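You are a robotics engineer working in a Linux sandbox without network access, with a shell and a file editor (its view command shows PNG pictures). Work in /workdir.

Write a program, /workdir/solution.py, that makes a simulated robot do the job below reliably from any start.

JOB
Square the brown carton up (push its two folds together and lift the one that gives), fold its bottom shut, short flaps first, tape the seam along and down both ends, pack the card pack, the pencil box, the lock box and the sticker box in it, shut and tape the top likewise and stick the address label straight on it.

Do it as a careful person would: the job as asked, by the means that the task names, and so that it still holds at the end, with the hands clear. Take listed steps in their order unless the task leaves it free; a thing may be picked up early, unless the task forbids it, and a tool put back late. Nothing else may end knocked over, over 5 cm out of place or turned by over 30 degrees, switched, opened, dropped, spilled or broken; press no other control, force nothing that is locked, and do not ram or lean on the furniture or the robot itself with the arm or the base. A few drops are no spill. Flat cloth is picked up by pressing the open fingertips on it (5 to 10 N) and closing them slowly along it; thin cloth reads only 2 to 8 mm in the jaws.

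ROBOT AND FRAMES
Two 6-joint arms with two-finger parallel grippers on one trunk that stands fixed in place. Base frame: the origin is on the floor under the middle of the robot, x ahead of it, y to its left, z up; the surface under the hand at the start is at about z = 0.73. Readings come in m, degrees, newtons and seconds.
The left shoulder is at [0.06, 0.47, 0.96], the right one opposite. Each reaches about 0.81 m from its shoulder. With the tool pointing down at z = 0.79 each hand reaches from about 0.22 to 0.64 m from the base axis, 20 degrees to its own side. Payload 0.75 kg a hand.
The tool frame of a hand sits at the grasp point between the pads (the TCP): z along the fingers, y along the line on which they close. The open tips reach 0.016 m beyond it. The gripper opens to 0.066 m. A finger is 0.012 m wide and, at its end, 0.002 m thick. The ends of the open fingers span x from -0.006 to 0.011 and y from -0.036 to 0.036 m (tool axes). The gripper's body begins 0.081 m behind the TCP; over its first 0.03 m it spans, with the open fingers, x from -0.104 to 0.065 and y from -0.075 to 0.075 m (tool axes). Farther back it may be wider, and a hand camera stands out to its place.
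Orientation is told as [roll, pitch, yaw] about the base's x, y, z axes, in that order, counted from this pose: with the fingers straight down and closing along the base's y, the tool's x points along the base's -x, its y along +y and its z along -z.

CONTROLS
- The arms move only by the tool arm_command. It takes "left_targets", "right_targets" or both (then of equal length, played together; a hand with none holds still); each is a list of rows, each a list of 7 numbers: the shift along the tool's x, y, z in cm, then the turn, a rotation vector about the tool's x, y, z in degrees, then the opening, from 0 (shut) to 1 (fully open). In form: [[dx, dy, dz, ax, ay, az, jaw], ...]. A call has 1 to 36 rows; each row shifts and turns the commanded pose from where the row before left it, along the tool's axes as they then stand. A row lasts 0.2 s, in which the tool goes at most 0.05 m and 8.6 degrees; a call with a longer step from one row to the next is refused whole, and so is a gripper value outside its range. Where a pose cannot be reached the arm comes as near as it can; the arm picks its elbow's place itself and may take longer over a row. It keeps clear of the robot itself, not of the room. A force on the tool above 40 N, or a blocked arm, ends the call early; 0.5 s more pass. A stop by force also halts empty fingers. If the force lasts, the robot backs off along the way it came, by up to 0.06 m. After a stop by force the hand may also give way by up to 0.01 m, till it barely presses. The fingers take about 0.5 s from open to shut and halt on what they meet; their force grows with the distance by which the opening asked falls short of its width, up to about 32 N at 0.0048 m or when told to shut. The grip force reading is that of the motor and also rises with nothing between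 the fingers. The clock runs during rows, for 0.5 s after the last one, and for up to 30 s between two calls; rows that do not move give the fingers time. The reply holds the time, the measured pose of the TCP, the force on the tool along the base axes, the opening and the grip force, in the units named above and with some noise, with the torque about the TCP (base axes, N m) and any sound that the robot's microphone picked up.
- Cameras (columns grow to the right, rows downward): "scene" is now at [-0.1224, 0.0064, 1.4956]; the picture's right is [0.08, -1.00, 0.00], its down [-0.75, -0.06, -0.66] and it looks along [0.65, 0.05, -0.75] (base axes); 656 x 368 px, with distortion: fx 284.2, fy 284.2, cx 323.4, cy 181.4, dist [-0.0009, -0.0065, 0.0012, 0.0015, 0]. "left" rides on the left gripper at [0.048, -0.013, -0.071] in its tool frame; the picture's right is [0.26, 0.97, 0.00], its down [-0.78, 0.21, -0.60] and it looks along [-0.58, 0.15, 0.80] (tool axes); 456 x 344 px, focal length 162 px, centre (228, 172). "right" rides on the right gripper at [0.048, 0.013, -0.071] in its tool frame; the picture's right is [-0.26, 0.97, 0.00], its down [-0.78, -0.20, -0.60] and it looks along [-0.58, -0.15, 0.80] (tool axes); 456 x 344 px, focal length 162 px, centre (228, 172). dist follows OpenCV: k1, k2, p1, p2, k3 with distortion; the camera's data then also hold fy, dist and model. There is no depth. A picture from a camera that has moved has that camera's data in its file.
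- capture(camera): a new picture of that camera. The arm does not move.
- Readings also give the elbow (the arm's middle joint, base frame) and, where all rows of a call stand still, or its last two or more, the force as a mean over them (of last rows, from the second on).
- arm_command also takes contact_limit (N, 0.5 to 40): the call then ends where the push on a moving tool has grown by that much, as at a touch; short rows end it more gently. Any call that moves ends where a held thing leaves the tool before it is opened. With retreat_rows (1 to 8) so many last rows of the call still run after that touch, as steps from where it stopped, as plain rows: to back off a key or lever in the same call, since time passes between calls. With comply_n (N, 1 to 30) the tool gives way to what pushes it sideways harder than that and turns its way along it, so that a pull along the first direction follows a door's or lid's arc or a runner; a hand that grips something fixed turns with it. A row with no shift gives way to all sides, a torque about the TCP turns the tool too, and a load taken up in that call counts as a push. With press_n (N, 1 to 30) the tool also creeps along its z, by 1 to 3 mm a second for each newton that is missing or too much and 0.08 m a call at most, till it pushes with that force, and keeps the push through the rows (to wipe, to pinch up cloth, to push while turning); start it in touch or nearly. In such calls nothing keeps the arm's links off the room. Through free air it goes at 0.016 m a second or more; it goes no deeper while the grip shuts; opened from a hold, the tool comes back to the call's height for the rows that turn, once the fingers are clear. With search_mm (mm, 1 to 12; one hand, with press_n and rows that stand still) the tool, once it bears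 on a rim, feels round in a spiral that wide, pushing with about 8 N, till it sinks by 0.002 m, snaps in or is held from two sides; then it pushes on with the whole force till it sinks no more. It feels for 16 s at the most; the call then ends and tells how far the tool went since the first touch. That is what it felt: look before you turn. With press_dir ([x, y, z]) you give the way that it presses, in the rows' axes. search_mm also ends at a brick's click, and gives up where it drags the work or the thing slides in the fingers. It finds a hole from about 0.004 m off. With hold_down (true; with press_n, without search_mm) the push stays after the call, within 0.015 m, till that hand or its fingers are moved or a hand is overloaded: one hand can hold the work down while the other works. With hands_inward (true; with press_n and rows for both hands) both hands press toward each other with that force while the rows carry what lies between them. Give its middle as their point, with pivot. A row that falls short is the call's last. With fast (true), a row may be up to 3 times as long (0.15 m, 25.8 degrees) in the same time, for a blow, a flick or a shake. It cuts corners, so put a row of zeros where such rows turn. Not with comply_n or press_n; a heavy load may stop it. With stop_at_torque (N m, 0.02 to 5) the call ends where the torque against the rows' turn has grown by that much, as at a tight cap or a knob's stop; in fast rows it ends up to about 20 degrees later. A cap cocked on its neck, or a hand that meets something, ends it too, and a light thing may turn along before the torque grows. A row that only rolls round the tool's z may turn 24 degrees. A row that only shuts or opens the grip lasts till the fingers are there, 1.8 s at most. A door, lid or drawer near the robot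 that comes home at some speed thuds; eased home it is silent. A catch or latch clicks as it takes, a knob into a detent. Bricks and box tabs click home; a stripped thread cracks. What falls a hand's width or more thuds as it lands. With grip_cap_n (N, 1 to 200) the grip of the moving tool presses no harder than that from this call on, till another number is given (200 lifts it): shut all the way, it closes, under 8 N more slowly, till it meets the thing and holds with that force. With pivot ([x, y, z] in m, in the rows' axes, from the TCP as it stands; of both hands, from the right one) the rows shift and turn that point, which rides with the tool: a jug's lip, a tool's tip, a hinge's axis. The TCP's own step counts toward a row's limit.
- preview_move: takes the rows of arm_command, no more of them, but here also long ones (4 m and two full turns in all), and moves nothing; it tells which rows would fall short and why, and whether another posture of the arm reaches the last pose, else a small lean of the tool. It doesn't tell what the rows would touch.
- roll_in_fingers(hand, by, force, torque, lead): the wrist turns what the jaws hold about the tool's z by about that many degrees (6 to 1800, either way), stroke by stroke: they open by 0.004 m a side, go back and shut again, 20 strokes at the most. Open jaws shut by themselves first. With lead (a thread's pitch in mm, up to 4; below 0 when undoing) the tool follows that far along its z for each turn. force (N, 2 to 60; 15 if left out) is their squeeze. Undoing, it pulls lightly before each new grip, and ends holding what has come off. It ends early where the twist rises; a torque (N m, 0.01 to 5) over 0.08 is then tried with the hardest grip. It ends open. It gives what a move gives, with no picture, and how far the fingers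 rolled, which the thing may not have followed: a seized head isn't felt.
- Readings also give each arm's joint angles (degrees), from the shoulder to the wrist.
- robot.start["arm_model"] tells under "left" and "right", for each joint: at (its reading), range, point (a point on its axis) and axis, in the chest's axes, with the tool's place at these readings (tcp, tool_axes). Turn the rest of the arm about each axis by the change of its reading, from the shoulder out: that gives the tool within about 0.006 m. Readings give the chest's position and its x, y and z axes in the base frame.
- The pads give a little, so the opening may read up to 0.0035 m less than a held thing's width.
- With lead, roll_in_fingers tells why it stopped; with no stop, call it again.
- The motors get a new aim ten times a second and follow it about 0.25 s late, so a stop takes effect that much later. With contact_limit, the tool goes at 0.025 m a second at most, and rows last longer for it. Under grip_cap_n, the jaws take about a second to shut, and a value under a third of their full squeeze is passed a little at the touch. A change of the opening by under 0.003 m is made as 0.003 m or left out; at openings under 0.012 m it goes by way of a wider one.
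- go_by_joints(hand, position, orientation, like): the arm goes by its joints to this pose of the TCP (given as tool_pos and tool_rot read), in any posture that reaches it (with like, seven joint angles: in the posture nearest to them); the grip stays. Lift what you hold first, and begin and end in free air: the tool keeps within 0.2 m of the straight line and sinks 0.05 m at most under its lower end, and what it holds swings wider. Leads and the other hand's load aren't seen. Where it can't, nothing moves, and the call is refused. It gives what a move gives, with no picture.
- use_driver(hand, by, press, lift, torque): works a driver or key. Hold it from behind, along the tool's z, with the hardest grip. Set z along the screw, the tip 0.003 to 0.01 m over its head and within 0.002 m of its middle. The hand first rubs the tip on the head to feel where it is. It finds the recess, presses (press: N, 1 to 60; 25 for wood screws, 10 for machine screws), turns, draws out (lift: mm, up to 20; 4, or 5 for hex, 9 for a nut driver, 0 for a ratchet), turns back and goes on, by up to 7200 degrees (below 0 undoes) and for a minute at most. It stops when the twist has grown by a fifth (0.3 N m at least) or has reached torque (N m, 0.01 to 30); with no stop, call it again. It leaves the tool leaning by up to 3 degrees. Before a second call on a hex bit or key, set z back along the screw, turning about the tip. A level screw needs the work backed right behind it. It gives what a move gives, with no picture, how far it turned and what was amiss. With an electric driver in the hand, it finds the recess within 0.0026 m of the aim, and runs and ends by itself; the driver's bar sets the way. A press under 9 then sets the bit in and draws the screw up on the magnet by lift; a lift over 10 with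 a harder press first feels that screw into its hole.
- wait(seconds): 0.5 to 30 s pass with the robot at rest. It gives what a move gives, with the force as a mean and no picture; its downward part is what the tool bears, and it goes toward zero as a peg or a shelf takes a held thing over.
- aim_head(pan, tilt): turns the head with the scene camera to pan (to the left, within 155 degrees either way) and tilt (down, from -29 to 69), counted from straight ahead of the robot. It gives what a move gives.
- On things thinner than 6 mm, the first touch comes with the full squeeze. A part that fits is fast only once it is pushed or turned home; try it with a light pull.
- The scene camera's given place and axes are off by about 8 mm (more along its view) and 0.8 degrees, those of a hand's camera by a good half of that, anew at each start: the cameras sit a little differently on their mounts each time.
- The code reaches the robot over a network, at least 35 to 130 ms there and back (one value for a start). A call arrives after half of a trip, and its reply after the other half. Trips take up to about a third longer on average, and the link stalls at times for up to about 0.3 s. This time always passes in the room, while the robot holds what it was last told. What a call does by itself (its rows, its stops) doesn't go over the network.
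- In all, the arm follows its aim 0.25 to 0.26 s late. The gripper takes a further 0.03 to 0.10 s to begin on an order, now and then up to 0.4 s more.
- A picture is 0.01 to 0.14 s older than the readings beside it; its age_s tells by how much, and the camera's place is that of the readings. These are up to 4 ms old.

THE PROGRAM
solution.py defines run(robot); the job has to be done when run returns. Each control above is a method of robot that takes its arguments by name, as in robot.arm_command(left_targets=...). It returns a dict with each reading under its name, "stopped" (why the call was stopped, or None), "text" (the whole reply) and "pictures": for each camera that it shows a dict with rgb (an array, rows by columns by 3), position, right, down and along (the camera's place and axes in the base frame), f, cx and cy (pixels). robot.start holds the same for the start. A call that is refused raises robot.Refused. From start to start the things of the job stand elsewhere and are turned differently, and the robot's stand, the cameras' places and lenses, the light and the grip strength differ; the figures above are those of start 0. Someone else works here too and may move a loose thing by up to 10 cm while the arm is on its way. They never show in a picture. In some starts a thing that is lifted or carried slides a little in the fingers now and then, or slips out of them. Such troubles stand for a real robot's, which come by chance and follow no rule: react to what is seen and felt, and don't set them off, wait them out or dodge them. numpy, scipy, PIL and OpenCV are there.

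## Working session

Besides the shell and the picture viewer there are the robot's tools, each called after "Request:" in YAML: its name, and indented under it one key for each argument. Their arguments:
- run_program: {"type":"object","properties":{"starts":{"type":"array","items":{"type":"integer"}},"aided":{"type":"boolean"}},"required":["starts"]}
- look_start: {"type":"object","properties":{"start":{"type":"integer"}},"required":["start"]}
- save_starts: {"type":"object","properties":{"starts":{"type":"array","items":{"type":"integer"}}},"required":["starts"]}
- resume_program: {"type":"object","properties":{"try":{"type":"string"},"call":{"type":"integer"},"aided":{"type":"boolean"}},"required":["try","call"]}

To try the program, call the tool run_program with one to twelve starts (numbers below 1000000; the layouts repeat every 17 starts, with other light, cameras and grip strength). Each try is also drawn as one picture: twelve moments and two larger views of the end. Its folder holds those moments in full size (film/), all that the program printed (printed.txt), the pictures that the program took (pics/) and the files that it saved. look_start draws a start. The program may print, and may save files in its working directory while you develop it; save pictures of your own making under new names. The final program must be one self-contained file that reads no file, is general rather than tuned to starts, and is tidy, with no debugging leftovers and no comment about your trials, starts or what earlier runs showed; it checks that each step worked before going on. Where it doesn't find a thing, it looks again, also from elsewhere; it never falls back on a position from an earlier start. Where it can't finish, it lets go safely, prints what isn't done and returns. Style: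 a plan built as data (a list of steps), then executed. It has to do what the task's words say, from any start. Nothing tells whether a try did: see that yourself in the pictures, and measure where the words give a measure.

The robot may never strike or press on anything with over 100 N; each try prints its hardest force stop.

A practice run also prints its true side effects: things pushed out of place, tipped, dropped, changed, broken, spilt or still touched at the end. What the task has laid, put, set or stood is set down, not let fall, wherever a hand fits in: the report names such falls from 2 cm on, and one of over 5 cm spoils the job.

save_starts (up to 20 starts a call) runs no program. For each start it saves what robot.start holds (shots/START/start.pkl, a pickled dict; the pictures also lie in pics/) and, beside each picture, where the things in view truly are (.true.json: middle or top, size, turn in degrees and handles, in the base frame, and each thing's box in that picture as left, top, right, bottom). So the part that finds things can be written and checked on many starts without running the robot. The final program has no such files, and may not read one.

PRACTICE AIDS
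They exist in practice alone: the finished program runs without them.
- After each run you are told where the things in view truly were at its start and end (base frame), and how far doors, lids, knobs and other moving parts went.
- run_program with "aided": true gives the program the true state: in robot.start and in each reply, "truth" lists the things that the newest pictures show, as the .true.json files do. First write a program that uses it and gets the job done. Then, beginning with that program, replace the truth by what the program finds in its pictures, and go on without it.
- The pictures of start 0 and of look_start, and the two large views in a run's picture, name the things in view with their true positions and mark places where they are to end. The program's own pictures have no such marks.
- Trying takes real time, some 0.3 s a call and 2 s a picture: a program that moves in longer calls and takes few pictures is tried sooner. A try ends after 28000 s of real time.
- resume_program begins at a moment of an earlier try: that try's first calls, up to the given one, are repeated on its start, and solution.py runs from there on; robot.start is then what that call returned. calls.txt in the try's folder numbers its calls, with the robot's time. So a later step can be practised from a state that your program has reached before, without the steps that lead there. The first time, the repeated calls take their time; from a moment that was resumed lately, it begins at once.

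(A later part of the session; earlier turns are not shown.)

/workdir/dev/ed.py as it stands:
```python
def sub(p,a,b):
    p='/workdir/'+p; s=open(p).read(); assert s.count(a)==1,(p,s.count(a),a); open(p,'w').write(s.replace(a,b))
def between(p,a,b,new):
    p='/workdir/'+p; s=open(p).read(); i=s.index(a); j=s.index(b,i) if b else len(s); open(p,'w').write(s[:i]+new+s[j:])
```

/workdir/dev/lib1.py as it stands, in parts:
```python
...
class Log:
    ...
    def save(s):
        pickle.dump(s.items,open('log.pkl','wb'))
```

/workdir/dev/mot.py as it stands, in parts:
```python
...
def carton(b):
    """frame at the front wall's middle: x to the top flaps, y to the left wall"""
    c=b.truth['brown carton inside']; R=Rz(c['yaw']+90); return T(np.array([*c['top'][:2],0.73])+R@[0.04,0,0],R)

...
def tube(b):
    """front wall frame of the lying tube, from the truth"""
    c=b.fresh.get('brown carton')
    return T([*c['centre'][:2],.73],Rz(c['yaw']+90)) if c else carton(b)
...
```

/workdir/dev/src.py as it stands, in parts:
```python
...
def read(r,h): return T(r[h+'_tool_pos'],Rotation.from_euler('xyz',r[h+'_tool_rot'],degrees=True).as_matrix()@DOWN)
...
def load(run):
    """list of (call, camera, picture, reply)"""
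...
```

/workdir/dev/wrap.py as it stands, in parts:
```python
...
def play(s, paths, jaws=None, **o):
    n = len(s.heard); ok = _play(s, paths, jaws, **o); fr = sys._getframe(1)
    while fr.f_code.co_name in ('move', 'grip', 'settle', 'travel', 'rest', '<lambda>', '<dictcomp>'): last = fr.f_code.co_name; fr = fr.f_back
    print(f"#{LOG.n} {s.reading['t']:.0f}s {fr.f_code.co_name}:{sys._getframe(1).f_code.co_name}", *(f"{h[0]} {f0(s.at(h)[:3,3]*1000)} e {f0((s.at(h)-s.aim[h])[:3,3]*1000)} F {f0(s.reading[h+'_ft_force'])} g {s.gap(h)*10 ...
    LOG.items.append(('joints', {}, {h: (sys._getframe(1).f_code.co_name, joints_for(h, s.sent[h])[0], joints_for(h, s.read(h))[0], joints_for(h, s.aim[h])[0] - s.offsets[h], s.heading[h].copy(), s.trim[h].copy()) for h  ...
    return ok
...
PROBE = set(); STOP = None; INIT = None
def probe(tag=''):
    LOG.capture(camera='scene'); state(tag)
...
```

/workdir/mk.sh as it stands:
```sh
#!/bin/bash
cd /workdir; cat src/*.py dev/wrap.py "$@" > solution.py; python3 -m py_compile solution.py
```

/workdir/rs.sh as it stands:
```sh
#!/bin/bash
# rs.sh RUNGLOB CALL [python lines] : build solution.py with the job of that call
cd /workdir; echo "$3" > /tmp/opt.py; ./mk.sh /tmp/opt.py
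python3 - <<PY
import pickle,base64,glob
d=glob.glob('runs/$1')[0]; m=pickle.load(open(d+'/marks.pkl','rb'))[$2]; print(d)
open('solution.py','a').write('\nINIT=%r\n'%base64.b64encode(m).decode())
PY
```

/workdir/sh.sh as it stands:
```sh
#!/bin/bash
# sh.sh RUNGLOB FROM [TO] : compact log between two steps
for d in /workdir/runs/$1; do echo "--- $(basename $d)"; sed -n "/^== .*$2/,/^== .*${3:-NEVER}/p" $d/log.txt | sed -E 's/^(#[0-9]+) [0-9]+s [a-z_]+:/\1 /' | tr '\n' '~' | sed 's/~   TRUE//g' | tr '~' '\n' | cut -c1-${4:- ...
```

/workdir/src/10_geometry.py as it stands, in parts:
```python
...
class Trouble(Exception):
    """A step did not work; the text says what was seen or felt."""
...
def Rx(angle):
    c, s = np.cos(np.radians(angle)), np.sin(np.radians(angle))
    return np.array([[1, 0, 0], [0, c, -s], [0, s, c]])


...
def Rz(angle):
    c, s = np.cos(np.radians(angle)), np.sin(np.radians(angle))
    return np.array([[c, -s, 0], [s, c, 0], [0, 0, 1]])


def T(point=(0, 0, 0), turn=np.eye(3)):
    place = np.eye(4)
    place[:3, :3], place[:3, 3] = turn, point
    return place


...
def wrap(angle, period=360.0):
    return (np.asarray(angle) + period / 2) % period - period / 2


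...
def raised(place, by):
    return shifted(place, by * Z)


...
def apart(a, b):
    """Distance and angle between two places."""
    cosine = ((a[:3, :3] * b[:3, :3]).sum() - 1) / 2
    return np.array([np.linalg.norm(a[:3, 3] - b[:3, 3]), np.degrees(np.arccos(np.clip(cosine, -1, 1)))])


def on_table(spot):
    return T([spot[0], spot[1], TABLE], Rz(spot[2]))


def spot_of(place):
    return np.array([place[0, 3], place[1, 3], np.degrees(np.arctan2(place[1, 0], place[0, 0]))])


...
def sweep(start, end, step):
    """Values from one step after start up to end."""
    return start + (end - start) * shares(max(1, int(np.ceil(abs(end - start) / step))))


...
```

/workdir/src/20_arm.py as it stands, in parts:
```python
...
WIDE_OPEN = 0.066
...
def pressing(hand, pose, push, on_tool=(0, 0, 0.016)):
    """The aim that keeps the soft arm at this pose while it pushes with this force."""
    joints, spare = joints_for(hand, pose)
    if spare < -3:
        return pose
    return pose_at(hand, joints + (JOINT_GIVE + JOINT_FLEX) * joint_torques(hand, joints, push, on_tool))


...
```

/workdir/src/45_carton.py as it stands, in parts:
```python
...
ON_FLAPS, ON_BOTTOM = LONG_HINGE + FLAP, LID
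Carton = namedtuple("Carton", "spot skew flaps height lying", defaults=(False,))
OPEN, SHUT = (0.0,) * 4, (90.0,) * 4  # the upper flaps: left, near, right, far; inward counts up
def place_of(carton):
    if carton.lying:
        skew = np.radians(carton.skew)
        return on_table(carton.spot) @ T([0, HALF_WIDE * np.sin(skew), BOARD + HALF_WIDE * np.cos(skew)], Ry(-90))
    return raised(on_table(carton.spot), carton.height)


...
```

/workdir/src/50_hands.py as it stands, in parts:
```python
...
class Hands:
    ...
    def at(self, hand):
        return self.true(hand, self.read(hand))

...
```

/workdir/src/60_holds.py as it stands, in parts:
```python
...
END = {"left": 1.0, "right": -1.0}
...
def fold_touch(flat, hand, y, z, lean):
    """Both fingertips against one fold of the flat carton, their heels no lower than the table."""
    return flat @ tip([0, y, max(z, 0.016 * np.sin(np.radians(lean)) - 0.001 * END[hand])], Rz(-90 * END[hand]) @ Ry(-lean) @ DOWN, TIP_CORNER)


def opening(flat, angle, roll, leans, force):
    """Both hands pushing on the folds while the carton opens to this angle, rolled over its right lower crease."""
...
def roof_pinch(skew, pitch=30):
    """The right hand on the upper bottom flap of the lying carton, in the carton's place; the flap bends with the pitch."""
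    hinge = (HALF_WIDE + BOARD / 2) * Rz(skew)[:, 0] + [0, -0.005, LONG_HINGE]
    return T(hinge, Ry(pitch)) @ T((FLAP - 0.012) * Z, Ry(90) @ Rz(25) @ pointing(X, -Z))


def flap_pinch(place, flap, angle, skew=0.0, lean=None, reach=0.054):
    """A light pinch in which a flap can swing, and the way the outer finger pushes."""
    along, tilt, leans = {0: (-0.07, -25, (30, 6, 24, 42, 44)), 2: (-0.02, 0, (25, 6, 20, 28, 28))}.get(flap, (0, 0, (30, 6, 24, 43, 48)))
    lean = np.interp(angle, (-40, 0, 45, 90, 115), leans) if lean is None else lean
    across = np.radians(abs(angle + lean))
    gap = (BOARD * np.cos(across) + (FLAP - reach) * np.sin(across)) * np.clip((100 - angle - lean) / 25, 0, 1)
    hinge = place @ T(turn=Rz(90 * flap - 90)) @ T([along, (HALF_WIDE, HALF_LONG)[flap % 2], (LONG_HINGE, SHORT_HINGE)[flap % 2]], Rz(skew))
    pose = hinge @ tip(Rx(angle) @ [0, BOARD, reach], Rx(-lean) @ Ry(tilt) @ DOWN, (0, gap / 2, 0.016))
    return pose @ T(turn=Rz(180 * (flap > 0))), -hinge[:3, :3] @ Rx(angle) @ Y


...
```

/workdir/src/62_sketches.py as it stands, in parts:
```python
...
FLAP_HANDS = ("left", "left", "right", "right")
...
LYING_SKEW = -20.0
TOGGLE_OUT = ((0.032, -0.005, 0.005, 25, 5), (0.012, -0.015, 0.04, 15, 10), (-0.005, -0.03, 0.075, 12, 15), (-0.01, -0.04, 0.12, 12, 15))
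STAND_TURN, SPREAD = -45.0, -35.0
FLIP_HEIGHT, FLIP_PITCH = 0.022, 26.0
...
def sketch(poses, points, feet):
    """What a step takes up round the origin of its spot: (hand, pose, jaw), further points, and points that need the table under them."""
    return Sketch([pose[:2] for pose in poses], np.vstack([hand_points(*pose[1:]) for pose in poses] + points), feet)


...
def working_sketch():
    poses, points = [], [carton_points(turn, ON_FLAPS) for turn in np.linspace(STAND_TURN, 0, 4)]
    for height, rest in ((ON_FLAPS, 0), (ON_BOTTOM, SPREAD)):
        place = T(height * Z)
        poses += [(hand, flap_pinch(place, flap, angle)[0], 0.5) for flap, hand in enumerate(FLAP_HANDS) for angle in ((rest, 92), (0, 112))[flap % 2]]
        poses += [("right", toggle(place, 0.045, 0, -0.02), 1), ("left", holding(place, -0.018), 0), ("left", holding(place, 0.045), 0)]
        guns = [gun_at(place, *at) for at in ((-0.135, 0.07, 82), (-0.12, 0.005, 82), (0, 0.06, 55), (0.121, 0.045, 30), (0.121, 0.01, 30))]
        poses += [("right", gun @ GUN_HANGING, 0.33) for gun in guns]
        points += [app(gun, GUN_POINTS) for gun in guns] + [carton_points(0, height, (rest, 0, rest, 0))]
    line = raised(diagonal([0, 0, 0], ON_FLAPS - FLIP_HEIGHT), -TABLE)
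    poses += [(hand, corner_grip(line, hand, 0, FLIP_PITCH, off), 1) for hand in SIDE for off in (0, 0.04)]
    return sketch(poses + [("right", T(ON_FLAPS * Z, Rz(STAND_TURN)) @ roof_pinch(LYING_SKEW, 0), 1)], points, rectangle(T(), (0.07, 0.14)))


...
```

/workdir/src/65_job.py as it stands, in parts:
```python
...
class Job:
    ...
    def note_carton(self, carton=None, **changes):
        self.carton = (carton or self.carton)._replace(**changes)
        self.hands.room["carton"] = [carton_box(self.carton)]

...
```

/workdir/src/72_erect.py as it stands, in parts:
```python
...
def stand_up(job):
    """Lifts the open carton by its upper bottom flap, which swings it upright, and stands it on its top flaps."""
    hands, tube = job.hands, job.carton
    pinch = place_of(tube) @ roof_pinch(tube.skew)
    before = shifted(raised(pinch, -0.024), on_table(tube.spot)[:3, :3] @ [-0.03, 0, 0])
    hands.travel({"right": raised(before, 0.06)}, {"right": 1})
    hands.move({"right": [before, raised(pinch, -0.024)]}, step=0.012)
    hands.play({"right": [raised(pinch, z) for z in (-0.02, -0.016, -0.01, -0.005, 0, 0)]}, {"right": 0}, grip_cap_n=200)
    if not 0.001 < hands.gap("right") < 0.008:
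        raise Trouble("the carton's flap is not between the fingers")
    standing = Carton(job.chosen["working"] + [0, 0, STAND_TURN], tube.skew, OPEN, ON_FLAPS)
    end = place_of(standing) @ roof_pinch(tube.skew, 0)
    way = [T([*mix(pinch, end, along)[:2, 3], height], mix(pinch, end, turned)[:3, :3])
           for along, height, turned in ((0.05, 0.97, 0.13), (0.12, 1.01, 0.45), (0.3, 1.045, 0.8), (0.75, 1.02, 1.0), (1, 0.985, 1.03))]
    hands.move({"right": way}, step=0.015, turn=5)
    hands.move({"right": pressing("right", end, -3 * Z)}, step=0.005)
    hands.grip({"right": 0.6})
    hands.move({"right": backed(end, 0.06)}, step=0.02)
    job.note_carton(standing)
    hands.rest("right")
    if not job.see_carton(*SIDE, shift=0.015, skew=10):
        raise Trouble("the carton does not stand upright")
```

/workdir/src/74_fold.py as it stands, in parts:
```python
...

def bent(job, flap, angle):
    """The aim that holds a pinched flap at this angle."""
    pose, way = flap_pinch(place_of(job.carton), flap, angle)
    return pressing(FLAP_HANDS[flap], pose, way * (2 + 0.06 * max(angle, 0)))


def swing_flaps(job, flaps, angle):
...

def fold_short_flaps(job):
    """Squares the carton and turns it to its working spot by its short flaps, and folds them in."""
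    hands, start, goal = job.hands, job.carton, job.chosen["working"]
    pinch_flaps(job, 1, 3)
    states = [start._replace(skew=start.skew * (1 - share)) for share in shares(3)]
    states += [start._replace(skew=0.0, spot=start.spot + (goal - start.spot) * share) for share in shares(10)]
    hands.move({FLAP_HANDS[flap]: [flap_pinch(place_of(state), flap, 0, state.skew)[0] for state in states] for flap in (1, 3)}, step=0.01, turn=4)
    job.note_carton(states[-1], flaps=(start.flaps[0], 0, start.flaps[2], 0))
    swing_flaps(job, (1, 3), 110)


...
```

```bash
cd /workdir; cat dev/e27.py; python3 - <<'E'
import pickle
L=pickle.load(open('/workdir/runs/078_start14/log.pkl','rb'))
for n,k,r in L:
    if r.get('stopped'): print(r['stopped'],len(k['left_targets']),r['left_joint angles'],r['left_grip_force'],r['left_moment'])
E
ls runs/078_start14/film runs/078_start14/pics | tail -8
```

```text
def body(b):
    S=stand(b); hz=.168
    def P(be,back=0):
        return S@T([-.075,0,hz],Ry(be))@T([-.002,.093+back,.05],Rz(-90)@Ry(-72)@R0@Rz(180))
    b.swing('left',sh(P(0,.07),[-.02,.08,.06]),jaw=.7); b.move('left',P(0,.07),step=.02); b.move('left',P(0),step=.012,tag='in'); snap(b,'left','scene')
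    b.grip('left',0,tag='pinch'); snap(b)
    if b.gap('left')<.001: return
    b.move('left',*[P(x) for x in range(5,41,5)],tag='roll'); snap(b)
    b.move('left',*[P(x) for x in range(45,81,5)],tag='roll'); snap(b,'left','scene')
    b.move('left',*[P(x) for x in range(70,39,-10)],turn=5,tag='back'); b.grip('left',.4); b.move('left',P(40,.06),step=.015); 
    b.move('left',sh(b.cmd['left'],[0,.1,.08])); snap(b)
    S=stand(b); print('S',S[:3,3],rotv(S[:3,:3]))
    def F(h,al,p,r=.056,off=0,y=.03,f=0):
        s=-SIDE[h]; R=Ry(90-p)@R0 if s>0 else Ry(p-90)@R0@Rz(180)
        return loaded(b,h,S@tip(np.array([s*.075,y,hz])+Ry(-s*al)@[s*(.004+off),0,r],R,(-.006*np.clip(al/60,0,1),0,.016)),S[:3,:3]@Ry(-s*al)@[s*f,0,0])
    b.play({h:b.jpath(h,sh(F(h,38,40,off=.04),[0,0,.03])) for h in SIDE},{'left':.7,'right':.7}); snap(b,'left','scene')
    b.move2([F('left',38,40)],[F('right',38,45)],step=.012,tag='in'); snap(b)
    for a0,a1 in((38,60),(60,75),(75,90)):
        fs=np.linspace(a0,a1,5)[1:]
        b.move2([F('left',a,np.interp(a,[38,90],[40,28]),f=(a-30)/6) for a in fs],[F('right',a,50,r=np.interp(a,[60,90],[.056,.045]),f=(a-30)/6) for a in fs],step=.012,tag='fold'); snap(b)
    snap(b,'left','right')
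    L=lambda x,z,F=0,p=28:loaded(b,'left',S@tip([x,.03,hz+z],Ry(90-p)@R0,(-.006,0,.016)),[0,0,F])
    b.move('left',L(.015,.012,8),L(-.018,.012,8),L(-.018,.004,16),step=.005,tag='over'); snap(b,'left','scene')
    b.move('right',sh(b.cmd['right'],[0,-.02,.07]),step=.012); snap(b,'left','scene')
    b.move('left',L(-.018,.004,22),step=.005,tag='more'); snap(b,'left','scene')
    b.move('right',sh(b.cmd['right'],[0,-.15,.05])); b.call('aim_head',pan=-25,tilt=50); snap(b)
    g=b.truth['red tape gun']; G=T(g['centre'],Rz(g['yaw']))
    H=T([-0.056,-0.017,-0.002],Ry(-20)@R0@Rz(180))
    b.swing('right',sh(G@H,[0,0,.1]),jaw=1,tag='over'); b.move('right',G@H,step=.012,tag='down'); b.grip('right',0,tag='grip')
    b.move('right',sh(G@H,[.02,0,.1]),sh(G@H,[.03,0,.2]),step=.012,tag='lift'); snap(b)
    H=T([-0.052,-0.017,-0.002],Ry(-30)@R0@Rz(180))
    G=true_gun(b,(b.at('right')@inv(H))[:3,:3]); H=inv(G)@b.at('right'); print('H',H[:3,3],rotv(H[:3,:3]@Rz(180)@R0)); b.mem['H']=H; b.mem['S']=S; b.call('aim_head',pan=-8,tilt=50); snap(b)
stopped in row 19 (left hand): the force on the tool passed its limit at 46 N (the readings are from after the stop); the commanded pose is now the measured one 24 [70.3, 30.9, 0.0, 72.6, -29.0, 47.0, -45.8] 1.3 [-0.03, -0.09, 0.02]
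126_right.json
126_right.png
127_scene.json
127_scene.png
133_scene.json
133_scene.png
135_scene.json
135_scene.png
```

```bash
cd /workdir; cat dev/e25.py dev/e23.py; ls runs/078_start14/film; python3 -c "
from PIL import Image
import glob
f=sorted(glob.glob('/workdir/runs/078_start14/pics/*scene.png'))[-2:]
o=Image.new('RGB',(1400,660))
for i,x in enumerate(f): o.paste(Image.open(x).crop((190,20,423,240)).resize((700,660),Image.BICUBIC),(700*i,0))
o.save('v/a.png')"
```

```text
def body(b):
    S=stand(b); hz=.164
    RR=lambda t:Rz(90)@Ry(-t)@R0@Rz(180); RL=lambda t:Rz(-90)@Ry(-t)@R0
    H2=lambda z:S@tip([.015,-.068,hz+z],RR(48))
    H1=lambda x,y,z,t=33,o=0:S@tip([x,y,hz+z],Rx(-o)@Ry(-t)@R0)
    b.move('left',sh(b.cmd['left'],[0,.03,.05]),grip_cap_n=200); b.move('right',sh(b.cmd['right'],[0,-.03,.03]),grip_cap_n=200)
    b.swing('right',H2(.06)); b.move('right',H2(-.016),step=.008,tag='hold'); snap(b)
    b.swing('left',H1(.048,.018,.10,33,8),jaw=1); snap(b,'left','scene')
    b.move('left',H1(.048,.018,.05),H1(.048,.016,-.02),step=.008,tag='down'); snap(b,'left','scene')
    b.move('left',H1(.048,0,-.048),step=.005,tag='mid'); snap(b,'left','scene')
    b.move('right',H2(.03),step=.012,tag='off'); snap(b,'left','scene')
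    def P(h,be,back=0):
        s=SIDE[h]; R=RR(75) if s>0 else RL(75)
        return S@T([s*.075,0,hz+.004],Ry(-s*be))@T([s*.002,-s*(.097+back),.047],R)
    b.move('right',sh(P('right',0,.05),[-.02,0,0]),P('right',0,.045),jaw=.7,step=.02); b.move('right',P('right',0),step=.012,tag='in'); snap(b,'right','scene')
    b.grip('right',0,tag='pinch'); snap(b)
    b.move('right',*[P('right',x) for x in range(5,41,5)],tag='roll'); snap(b,'left','scene')
    b.grip('left',.3); snap(b)
    b.move('left',H1(.03,0,.01,22,5),H1(.012,.005,.07,10,22),H1(.01,.03,.12,10,35),step=.012,turn=5,tag='out'); snap(b)
    b.move('right',*[P('right',x) for x in range(45,71,5)],tag='roll'); snap(b)
    b.move('left',sh(b.cmd['left'],[-.04,.13,0])); b.swing('left',P('left',0,.05),jaw=.7); b.move('left',P('left',0),step=.012,tag='in'); snap(b,'left','scene')
    b.grip('left',0,tag='pinch'); snap(b)
    b.move('left',*[P('left',x) for x in range(5,41,5)],tag='roll'); snap(b)
    b.move('left',*[P('left',x) for x in range(45,71,5)],tag='roll'); snap(b)
    b.move2([P('left',x) for x in(75,80,85)],[P('right',x) for x in(75,80,85)],tag='roll'); snap(b)
    b.move2([P('left',x) for x in(70,55,40)],[P('right',x) for x in(70,55,40)],turn=5,tag='back'); snap(b)
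    b.play({h:[b.cmd[h]]*3 for h in SIDE},{h:.3 for h in SIDE}); b.move2([P('left',40,.07)],[P('right',40,.07)],step=.015,tag='off'); snap(b)
def body(b):
    b.grip('right',.6); b.move('right',sh(b.cmd['right'],[0,-.03,.065]),sh(b.cmd['right'],[-.06,-.15,.09]),step=.02,tag='off'); snap(b)
    S=stand(b); print('S',S[:3,3],rotv(S[:3,:3]))
    def F(h,al,tau,g=None,r=.054,off=0):
        s=-SIDE[h]; rho=np.radians(al+tau)
        if g is None: g=(.004*np.cos(rho)+(.076-r)*np.sin(rho))*np.clip((100-al-tau)/25,0,1)
        R=Rx(-s*tau)@R0
        return S@tip(np.array([0,s*.105,.164])+Rx(s*al)@[0,s*(.004+off),r],R,(0,s*g/2,.016))
    both=lambda f,**k:b.move2(f('left'),f('right'),**k)
    b.play({h:b.jpath(h,sh(F(h,0,25,0),[0,0,.055])) for h in SIDE},{h:1 for h in SIDE},tag='over')
    both(lambda h:[F(h,0,18)],step=.012,tag='down'); snap(b,'left','right','scene')
    b.play({h:[b.cmd[h]]*6 for h in SIDE},{h:0 for h in SIDE},grip_cap_n=8,tag='pinch'); snap(b)
    S=T([.39,-.01,.733]); both(lambda h:[F(h,0,6)],step=.008,tag='carry'); snap(b); S=T([.39,-.01,.73])
    tau=lambda al:np.interp(al,[0,45,90,130],[6,24,42,34])
    al=0
    for to in(15,30,45,65,90,110,130):
        both(lambda h:[F(h,x,tau(x)) for x in np.arange(al+5,to+1,5)],step=.008,tag=f'to{to}'); snap(b); al=to
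    both(lambda h:[b.cmd[h]@T([0,0,-.05]),b.cmd[h]@T([0,0,-.13])],step=.015,tag='off'); snap(b)
    b.call('wait',seconds=20); snap(b)
00_0s.png
01_32s.png
02_60s.png
03_85s.png
04_105s.png
05_130s.png
06_140s.png
07_150s.png
08_159s.png
09_177s.png
10_185s.png
11_209s.png
```

View /workdir/v/a.png

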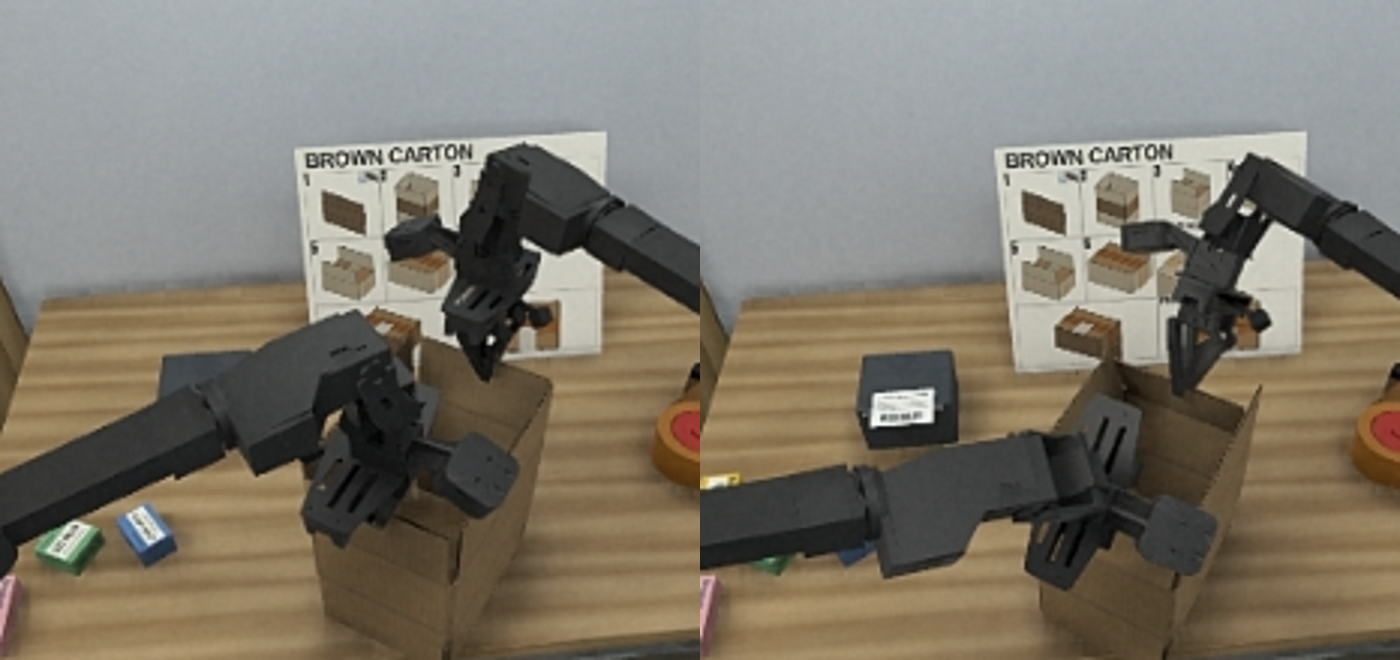

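```bash
cd /workdir; python3 - <<'E'
import pickle
L=[x for x in pickle.load(open('/workdir/runs/078_start11/log.pkl','rb')) if x[0]!='joints']; last=None
for i,(n,k,r) in enumerate(L):
    for t in r.get('truth',[]):
        if t['name']=='pencil box' and t['centre']!=last: print(i,n,t['centre']); last=t['centre']
        if i==0 and 'flap' in t['name']: print(t['name'],t.get('size'))
E
./sh.sh 078_start11 'make room' bring 90 | head -16
python3 - <<'E'
exec(open('/workdir/dev/ed.py').read())
sub('src/60_holds.py','''max(z, 0.016 * np.sin(np.radians(lean)) - 0.001 * END[hand])''','''max(z, 0.016 * np.sin(np.radians(lean)) + 0.003 * (hand == "right"))''')
sub('src/60_holds.py','''can swing, and the way the outer finger pushes."""''','''can swing, the way the outer finger pushes, and the jaws' opening."""''')
sub('src/60_holds.py','''-hinge[:3, :3] @ Rx(angle) @ Y
''','''-hinge[:3, :3] @ Rx(angle) @ Y, max(0, gap - 0.002) / WIDE_OPEN
''')
between('src/74_fold.py','def bent','def fold_short','''def swing_flaps(job, flaps, goal):
    """Turns pinched flaps inward; the jaws make way as a flap slants between them."""
    hands, place = job.hands, place_of(job.carton)
    for stop in sweep(min(job.carton.flaps[flap] for flap in flaps), goal, 28):
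        paths, jaws = {}, {}
        for flap in flaps:
            hand, angles = FLAP_HANDS[flap], np.linspace(job.carton.flaps[flap], stop, 8)[1:]
            poses, ways, jaws[hand] = zip(*(flap_pinch(place, flap, angle) for angle in angles))
            paths[hand] = [pressing(hand, pose, way * (2 + 0.06 * max(angle, 0))) for pose, way, angle in zip(poses, ways, angles)]
        free = hands.play(paths, jaws)
        job.note_carton(flaps=tuple(stop if flap in flaps else angle for flap, angle in enumerate(job.carton.flaps)))
        if not free or any(apart(hands.at(FLAP_HANDS[flap]), flap_pinch(place, flap, stop)[0])[0] > 0.018 for flap in flaps):
            raise Trouble("a flap has jammed")


''')
sub('src/62_sketches.py','STAND_TURN, SPREAD = -45.0, -35.0','STANDING, SPREAD = T([0.012, 0.009, 0], Rz(-45)), -35.0')
sub('src/62_sketches.py','np.linspace(STAND_TURN, 0, 4)','(-45, -30, -15, 0)')
sub('src/62_sketches.py','''    return sketch(poses + [("right", T(ON_FLAPS * Z, Rz(STAND_TURN)) @ roof_pinch(LYING_SKEW, 0), 1)], points''','''    stood = raised(STANDING, ON_FLAPS)
    poses += [("right", stood @ roof_pinch(LYING_SKEW, 0), 1), ("left", flap_pinch(stood, 1, 0, LYING_SKEW)[0], 1)]
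    return sketch(poses, points''')
sub('src/72_erect.py','''Carton(job.chosen["working"] + [0, 0, STAND_TURN], tube.skew, OPEN, ON_FLAPS)
    end = place_of(standing) @ roof_pinch(tube.skew, 0)''','''Carton(spot_of(on_table(job.chosen["working"]) @ STANDING), LYING_SKEW, OPEN, ON_FLAPS)
    end = place_of(standing) @ roof_pinch(LYING_SKEW, 0)''')
sub('dev/wrap.py','''    LOG.items.append(('joints\'''','''    if sys._getframe(1).f_code.co_name in PROBE: probe()
    LOG.items.append(('joints\'''')
E
./rs.sh 078_start14 115 "PROBE={'swing_flaps','fold_short_flaps','fold_long_flaps'}; once('square','stand','fold')"; tail -3 runs/078_start14/calls.txt | cut -c1-100; grep -c . runs/078_start14/calls.txt
```

```text
0 start [0.443, 0.17, 0.739]
brown carton left top flap None
brown carton front top flap None
brown carton left bottom flap None
brown carton front bottom flap None
brown carton back top flap None
brown carton back bottom flap None
50 arm_command [0.373, 0.204, 0.739]
--- 078_start11
== 25 [2] make room
#28 travel l 285,122,815 e -0,-1,-1 F -3,6,1 g 66.0 | 
#31 travel l 286,120,789 e 0,-0,-2 F -3,4,1 g 66.0 | 
#32 move l 287,118,751 e 2,-2,0 F 1,-0,2 g 66.0 | 
#33 grip l 286,119,749 e 0,-1,-2 F -2,1,4 g 53.0 | 
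#34 move l 286,120,794 e 0,-0,-3 F 0,-0,-2 g 53.0 | 
#35 travel l 403,439,769 e -2,-1,-2 F 0,-0,2 g 53.0 | 
#36 settle l 404,440,769 e -1,-0,-2 F -1,1,-2 g 53.0 | 
#37 settle l 404,440,769 e -1,-0,-2 F 2,-2,-4 g 53.0 | 
#38 move l 403,441,750 e 1,1,4 F -3,-0,15 g 53.0 | 
#39 grip l 403,441,745 e 1,1,-1 F -1,-1,6 g 66.0 | 
#40 move l 402,442,797 e -3,2,-4 F -0,-1,-3 g 66.0 | 
== 40 [3] bring the flat carton into reach
runs/078_start14
120 204.3 s capture
121 208.6 s arm_command
122 208.6 s capture
122
```

Request:
resume_program:
  try: "078_start14"
  call: 115
  aided: true

```text
start 14: the program ran to its end; ended at 211 s after 12 calls; force stops 1, the hardest at 46 N; side effects: parcel left bottom is still touched; parcel right bottom is still touched; picture: runs/079_start14/film.png
truly, at the start (base frame, m): card pack middle [0.382, 0.125, 0.742], turned -87.0 degrees; brown carton inside top [0.447, -0.075, 0.808], turned -90.0 degrees; pencil box middle [0.55, 0.074, 0.739], turned -6.0 degrees; lock box middle [0.482, 0.229, 0.746], turned 33.0 degrees; sticker box middle [0.477, 0.318, 0.744], turned -27.0 degrees; address label middle [0.63, 0.16, 0.806], turned -90.0 degrees; brown carton front bottom flap middle [0.403, -0.075, 0.732], turned to 0.0 degrees (shut 90.0, open 0.0); brown carton left bottom flap middle [0.407, -0.045, 0.738], turned to 0.0 degrees (shut 90.0, open 0.0); brown carton back bottom flap middle [0.403, -0.225, 0.741], turned to 0.0 degrees (shut 90.0, open 0.0); brown carton left wall middle [0.487, -0.045, 0.738], turned to 2.0 degrees (shut 90.0, open 0.0); brown carton back wall middle [0.487, -0.225, 0.741], turned to 178.0 degrees (shut 90.0, open 0.0); brown carton left top flap middle [0.567, -0.045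, 0.738], turned to 0.0 degrees (shut 90.0, open 0.0); brown carton front top flap middle [0.571, -0.075, 0.732], turned to 0.0 degrees (shut 90.0, open 0.0); brown carton back top flap middle [0.571, -0.225, 0.741], turned to 0.0 degrees (shut 90.0, open 0.0)
truly, at the end (base frame, m): brown carton middle [0.368, -0.179, 0.851], turned -31.0 degrees; card pack middle [0.388, 0.396, 0.742], turned -179.0 degrees; brown carton inside top [0.408, -0.114, 0.891], turned -31.0 degrees; pencil box middle [0.546, 0.396, 0.739], turned -179.0 degrees; lock box middle [0.482, 0.229, 0.746], turned 33.0 degrees; sticker box middle [0.477, 0.318, 0.744], turned -27.0 degrees; address label middle [0.63, 0.16, 0.806], turned -90.0 degrees; brown carton right bottom flap middle [0.471, -0.15, 0.9], turned to 79.5 degrees (shut 90.0, open 0.0); brown carton left bottom flap middle [0.33, -0.067, 0.929], turned to 18.5 degrees (shut 90.0, open 0.0); brown carton right wall middle [0.503, -0.171, 0.851], turned to 86.9 degrees (shut 90.0, open 0.0); brown carton front bottom flap middle [0.368, -0.18, 0.935], turned to 0.1 degrees (shut 90.0, open 0.0); brown carton back bottom flap middle [0.456, -0.05, 0.935], turned to -4.6 degrees (shut 90.0, open 0.0); brown carton left wall middle [0.32, -0.06, 0.851], turned to 86.9 degrees (shut 90.0, open 0.0); brown carton back wall middle [0.454, -0.052, 0.851], turned to 93.1 degrees (shut 90.0, open 0.0); brown carton right top flap middle [0.502, -0.171, 0.771], turned to 0.9 degrees (shut 90.0, open 0.0); brown carton front top flap middle [0.37, -0.176, 0.768], turned to 6.6 degrees (shut 90.0, open 0.0)
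truly, parts that move: brown carton front bottom flap turns from 90 (shut) to 0 (open) degrees: 0 at the start, 0 to 0.1 on the way, 0.1 at the end; brown carton left bottom flap turns from 90 (shut) to 0 (open) degrees: 0 at the start, -1.9 to 33 on the way, 18.5 at the end; brown carton back bottom flap turns from 90 (shut) to 0 (open) degrees: 0 at the start, -10.9 to 0 on the way, -4.6 at the end; brown carton left wall turns from 90 (shut) to 0 (open) degrees: 2 at the start, 2 to 135 on the way, 86.9 at the end; brown carton back wall turns from 90 (shut) to 0 (open) degrees: 178 at the start, 45 to 178 on the way, 93.1 at the end; brown carton left top flap turns from 90 (shut) to 0 (open) degrees: 0 at the start, -0.6 to 0 on the way, -0.6 at the end; brown carton front top flap turns from 90 (shut) to 0 (open) degrees: 0 at the start, 0 to 6.6 on the way, 6.6 at the end; brown carton back top flap turns from 90 (shut) to 0 (open) degrees: 0 at the start, -0.6 to 1.9 on the way, -0.6 at the end
```

```bash
cd /workdir; ./sh.sh '079*' short
```

```text
--- 079_start14
== 115 [6] fold the bottom's short flaps
#116 travel l 374,-18,1019 e -3,-1,0 F -6,9,-3 g 65.8 | r 418,-238,1020 e 1,1,1 F -4,-2,-1 g 65.6 | 
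#117 move l 377,-23,964 e -1,0,-0 F 1,-0,1 g 65.8 | r 417,-237,963 e -0,-1,-1 F -1,0,2 g 65.6 | 
#118 grip l 377,-24,961 e -1,-0,-4 F 6,-6,5 g 4.2 | r 415,-237,959 e -2,-2,-5 F 1,-0,3 g 3.3 | 
#119 move l 309,-39,963 e -2,-0,-1 F -5,12,-3 g 3.3 | r 489,-163,965 e 1,-1,1 F -8,-7,-3 g 3.1 |   BBF=-2 LBF=-2 LW=90 RBF=-4 at 401,-97,855 yaw 55
#121 swing_flaps l 326,-57,957 e -15,-5,-1 F -0,-6,6 g 15.6 | r 468,-148,962 e 11,-11,3 F 4,-2,5 g 16.7 |   BBF=-2 FTF=3 LBF=17 LW=86 RBF=26 at 402,-101,851 yaw 57
#123 swing_flaps l 337,-68,955 e -15,-9,19 F -4,3,10 g 24.9 | r 451,-138,937 e 6,-7,-1 F -5,-5,2 g 14.7 |   BBF=-2 LBF=33 LW=87 RBF=65 at 404,-105,851 yaw 57
   STOP stopped in row 7 (left hand): the force on the tool passed its limit at 46 N (the readings are from after the 
#125 swing_flaps l 331,-74,959 e 0,0,0 F -2,3,0 g 37.2 | r 459,-148,921 e 0,0,0 F 10,5,4 g 0.2 |   BBF=-5 FTF=7 LBF=18 LW=87 RBF=80 at 412,-116,851 yaw 59
Trouble a flap has jammed  BBF=-5 FTF=7 LBF=18 LW=87 RBF=80 at 412,-116,851 yaw 59
real 41
```

```bash
cd /workdir; wc -l src/*.py dev/wrap.py; cat go.sh rs.sh sh.sh; ls runs 2>/dev/null | tail -5; ls
```

```text
  137 src/10_geometry.py
   90 src/20_arm.py
  234 src/30_vision.py
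  258 src/40_things.py
   45 src/45_carton.py
  257 src/50_hands.py
   49 src/55_survey.py
   82 src/60_holds.py
   68 src/62_sketches.py
  109 src/65_job.py
  135 src/70_boxes.py
  107 src/72_erect.py
   64 src/74_fold.py
   35 src/90_plan.py
   89 dev/wrap.py
 1759 total
#!/bin/bash
cd /workdir; echo "$1" > /tmp/opt.py; ./mk.sh /tmp/opt.py
#!/bin/bash
# rs.sh RUNGLOB CALL [python lines] : build solution.py with the job of that call
cd /workdir; echo "$3" > /tmp/opt.py; ./mk.sh /tmp/opt.py
python3 - <<PY
import pickle,base64,glob
d=glob.glob('runs/$1')[0]; m=pickle.load(open(d+'/marks.pkl','rb'))[$2]; print(d)
open('solution.py','a').write('\nINIT=%r\n'%base64.b64encode(m).decode())
PY
#!/bin/bash
# sh.sh RUNGLOB FROM [TO] : compact log between two steps
for d in /workdir/runs/$1; do echo "--- $(basename $d)"; sed -n "/^== .*$2/,/^== .*${3:-NEVER}/p" $d/log.txt | sed -E 's/^(#[0-9]+) [0-9]+s [a-z_]+:/\1 /' | tr '\n' '~' | sed 's/~   TRUE//g' | tr '~' '\n' | cut -c1-${4:-175}; done
077_start4
078_start0
078_start11
078_start14
079_start14
__pycache__
dev
go.sh
last.sh
lg.sh
mk.sh
pics
rs.sh
runs
sh.sh
shots
show.py
solution.py
src
start0
tools_m.py
v
```

```bash
cd /workdir; cat src/10_geometry.py src/20_arm.py
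```

```text
"""Erects a flat carton, tapes its bottom, packs four boxes in it, tapes its top and labels it.

Lengths are in metres and angles in degrees. A place or pose is a 4 x 4 matrix in the base frame.
"""
import itertools
from collections import namedtuple

import cv2
import numpy as np
from scipy.ndimage import gaussian_filter1d, maximum_filter1d
from scipy.spatial.distance import cdist
from scipy.spatial.transform import Rotation

TABLE = 0.73
X, Y, Z = np.eye(3)
DOWN = np.diag([-1.0, 1.0, -1.0])


class Trouble(Exception):
    """A step did not work; the text says what was seen or felt."""


# ---------------------------------------------------------------- geometry

def Rx(angle):
    c, s = np.cos(np.radians(angle)), np.sin(np.radians(angle))
    return np.array([[1, 0, 0], [0, c, -s], [0, s, c]])


def Ry(angle):
    c, s = np.cos(np.radians(angle)), np.sin(np.radians(angle))
    return np.array([[c, 0, s], [0, 1, 0], [-s, 0, c]])


def Rz(angle):
    c, s = np.cos(np.radians(angle)), np.sin(np.radians(angle))
    return np.array([[c, -s, 0], [s, c, 0], [0, 0, 1]])


def T(point=(0, 0, 0), turn=np.eye(3)):
    place = np.eye(4)
    place[:3, :3], place[:3, 3] = turn, point
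    return place


def inv(place):
    return T(-place[:3, :3].T @ place[:3, 3], place[:3, :3].T)


def app(place, points):
    return np.asarray(points, float) @ place[:3, :3].T + place[:3, 3]


def unit(vector):
    return np.asarray(vector, float) / np.linalg.norm(vector)


def wrap(angle, period=360.0):
    return (np.asarray(angle) + period / 2) % period - period / 2


def rotv(turn):
    return Rotation.from_matrix(turn).as_rotvec(degrees=True)


def rotm(vector):
    return Rotation.from_rotvec(vector, degrees=True).as_matrix()


def pointing(along, closing):
    """The tool's axes when its fingers point along one way and close along the other."""
    z = unit(along)
    x = unit(np.cross(closing, z))
    return np.array([x, np.cross(z, x), z]).T


def tip(point, turn, on_tool=(0, 0, 0.016)):
    """The pose that puts the fingertips, or another point of the tool, at this point."""
    return T(np.asarray(point, float) - turn @ on_tool, turn)


def shifted(place, by):
    return T(place[:3, 3] + by, place[:3, :3])


def raised(place, by):
    return shifted(place, by * Z)


def backed(pose, by):
    return pose @ T(-by * Z)


def nudged(place, values):
    return T(place[:3, 3] + values[:3], rotm(values[3:6]) @ place[:3, :3])


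def mix(a, b, share):
    turn = rotm(rotv(a[:3, :3].T @ b[:3, :3]) * share)
    return T(a[:3, 3] + (b[:3, 3] - a[:3, 3]) * share, a[:3, :3] @ turn)


def apart(a, b):
    """Distance and angle between two places."""
    cosine = ((a[:3, :3] * b[:3, :3]).sum() - 1) / 2
    return np.array([np.linalg.norm(a[:3, 3] - b[:3, 3]), np.degrees(np.arccos(np.clip(cosine, -1, 1)))])


def on_table(spot):
    return T([spot[0], spot[1], TABLE], Rz(spot[2]))


def spot_of(place):
    return np.array([place[0, 3], place[1, 3], np.degrees(np.arctan2(place[1, 0], place[0, 0]))])


def shares(count):
    return np.arange(1, count + 1) / count


def sweep(start, end, step):
    """Values from one step after start up to end."""
    return start + (end - start) * shares(max(1, int(np.ceil(abs(end - start) / step))))


def box_distance(points, place, size):
    """Distance of points from a box that stands on the origin of its place; below 0 inside."""
    beyond = np.abs(app(inv(place), points) - [0, 0, size[2] / 2]) - np.divide(size, 2)
    return np.linalg.norm(beyond.clip(0), axis=-1) + beyond.max(-1).clip(max=0)


def box_points(place, size, spacing=0.03):
    """Points on the sides and top of such a box."""
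    grid = np.array(list(itertools.product(*(np.linspace(-1, 1, 2 + int(s / spacing)) for s in size))))
    return app(place, (grid[np.abs(grid).max(1) == 1] + Z) * np.divide(size, 2))


# ---------------------------------------------------------------- the arms' build

SIDE = {"left": -1.0, "right": 1.0}
OTHER = {"left": "right", "right": "left"}
UPPER_ARM, FOREARM, HAND, ELBOW_BEND = 0.3059, 0.3, 0.1997, 11.31
JOINT_RANGE = np.array([[-175, 175], [-104, 70], [2, 158], [-175, 175], [6, 126], [-175, 175]], float)
JOINT_GIVE = np.array([0.6, 0.22, 0.3, 0.9, 0.35, 2.5])  # degrees per N m
JOINT_FLEX = np.array([0.0, 0.1, 0.0, 0.6, 0.0, 0.0])  # the same, but hidden from the motors
JOINT_LAG = np.array([0.26, 0.5, 0.5, 0.15, 0.13, 0.37])  # friction keeps a joint this far behind
JOINT_SAG = np.array([0.0, 1.87, 2.08, 4.3, 3.2, 0.0])  # degrees per metre of lever of the hand's own weight
WIDE_OPEN = 0.066
HAND_BODY = np.array([[x, y, -depth] for x, half, depths in (
    (0.065, 0.03, (0.055, 0.09)), (0.04, 0.03, (0.055,)), (-0.104, 0.025, (0.089, 0.12)), (-0.082, 0.025, (0.089,)),
    (-0.06, 0.025, (0.089, 0.12)), (0.02, 0.075, (0.081, 0.111)), (-0.02, 0.075, (0.081, 0.111)), (0.03, 0.04, (0.081,)),
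    (-0.03, 0.04, (0.081,)), (0.035, 0.035, (0.14, 0.17, 0.2)), (-0.035, 0.035, (0.14, 0.17, 0.2)))
    for y in (-half, 0, half) for depth in depths])


def shoulder(hand):
    return np.array([0.06, -0.47 * SIDE[hand], 0.96])


def chain(hand, joints):
    """The tool's pose, and a point and the axis of each joint."""
    side, top = SIDE[hand], shoulder(hand)
    waist = Rz(side * joints[0])
    elbow = top + UPPER_ARM * (waist @ Ry(joints[1] + ELBOW_BEND))[:, 2]
    fore = waist @ Ry(joints[1] + joints[2])
    wrist = elbow + FOREARM * fore[:, 2]
    bent = fore @ Rz(side * joints[3]) @ Ry(joints[4])
    tool = bent @ Rz(side * joints[5])
    axes = np.array([side * Z, waist[:, 1], waist[:, 1], side * fore[:, 2], bent[:, 1], side * tool[:, 2]])
    return T(wrist + HAND * tool[:, 2], tool), np.array([top, top, elbow, wrist, wrist, wrist]), axes


def pose_at(hand, joints):
    return chain(hand, joints)[0]


def joints_for(hand, pose):
    """The joints that give this pose, or the nearest to it, and how many degrees they have to spare."""
    side = SIDE[hand]
    wrist = pose[:3, 3] - HAND * pose[:3, 2] - shoulder(hand)
    reach = np.linalg.norm(wrist)
    cosine = min(1.0, (reach ** 2 - UPPER_ARM ** 2 - FOREARM ** 2) / (2 * UPPER_ARM * FOREARM))
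    elbow = np.arccos(max(cosine, -1))
    lean = np.arctan2(np.hypot(*wrist[:2]), wrist[2]) - np.arctan2(FOREARM * np.sin(elbow), UPPER_ARM + FOREARM * cosine)
    waist, lean, elbow = np.degrees([np.arctan2(wrist[1], wrist[0]), lean, elbow])
    rest = (Rz(waist) @ Ry(lean + elbow)).T @ pose[:3, :3]
    roll, bend, spin = np.degrees([np.arctan2(rest[1, 2], rest[0, 2]), np.arccos(np.clip(rest[2, 2], -1, 1)),
                                   np.arctan2(rest[2, 1], -rest[2, 0])])
    joints = np.array([side * waist, lean - ELBOW_BEND, elbow + ELBOW_BEND, side * roll, bend, side * spin])
    spare = min((joints - JOINT_RANGE[:, 0]).min(), (JOINT_RANGE[:, 1] - joints).min(), (0.602 - reach) * 600)
    return joints, spare


def joint_torques(hand, joints, force, on_tool):
    """What a force on a point of the tool does to the joints."""
    pose, points, axes = chain(hand, joints)
    return np.cross(axes, app(pose, on_tool) - points) @ np.asarray(force, float)


def pressing(hand, pose, push, on_tool=(0, 0, 0.016)):
    """The aim that keeps the soft arm at this pose while it pushes with this force."""
    joints, spare = joints_for(hand, pose)
    if spare < -3:
        return pose
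    return pose_at(hand, joints + (JOINT_GIVE + JOINT_FLEX) * joint_torques(hand, joints, push, on_tool))


def finger_points(jaw):
    half = jaw * WIDE_OPEN / 2
    return np.array([[x * (0.006 + 0.28 * back), side * (half + 0.003 + 0.27 * back), 0.016 - back]
                     for back in np.linspace(0, 0.072, 5) for x in (-1, 1) for side in (-1, 1)])


def hand_points(pose, jaw):
    return app(pose, np.vstack([HAND_BODY, finger_points(jaw)]))


def forearm_points(hand, joints):
    elbow, wrist = chain(hand, joints)[1][2:4]
    return elbow + (wrist - elbow) * np.linspace(0, 1, 9)[:, None]


def off_the_robot(points):
    """How far points keep from the plate that the arms stand on."""
    return np.maximum(points[..., 0] - 0.185, points[..., 2] - 0.86).min()
```

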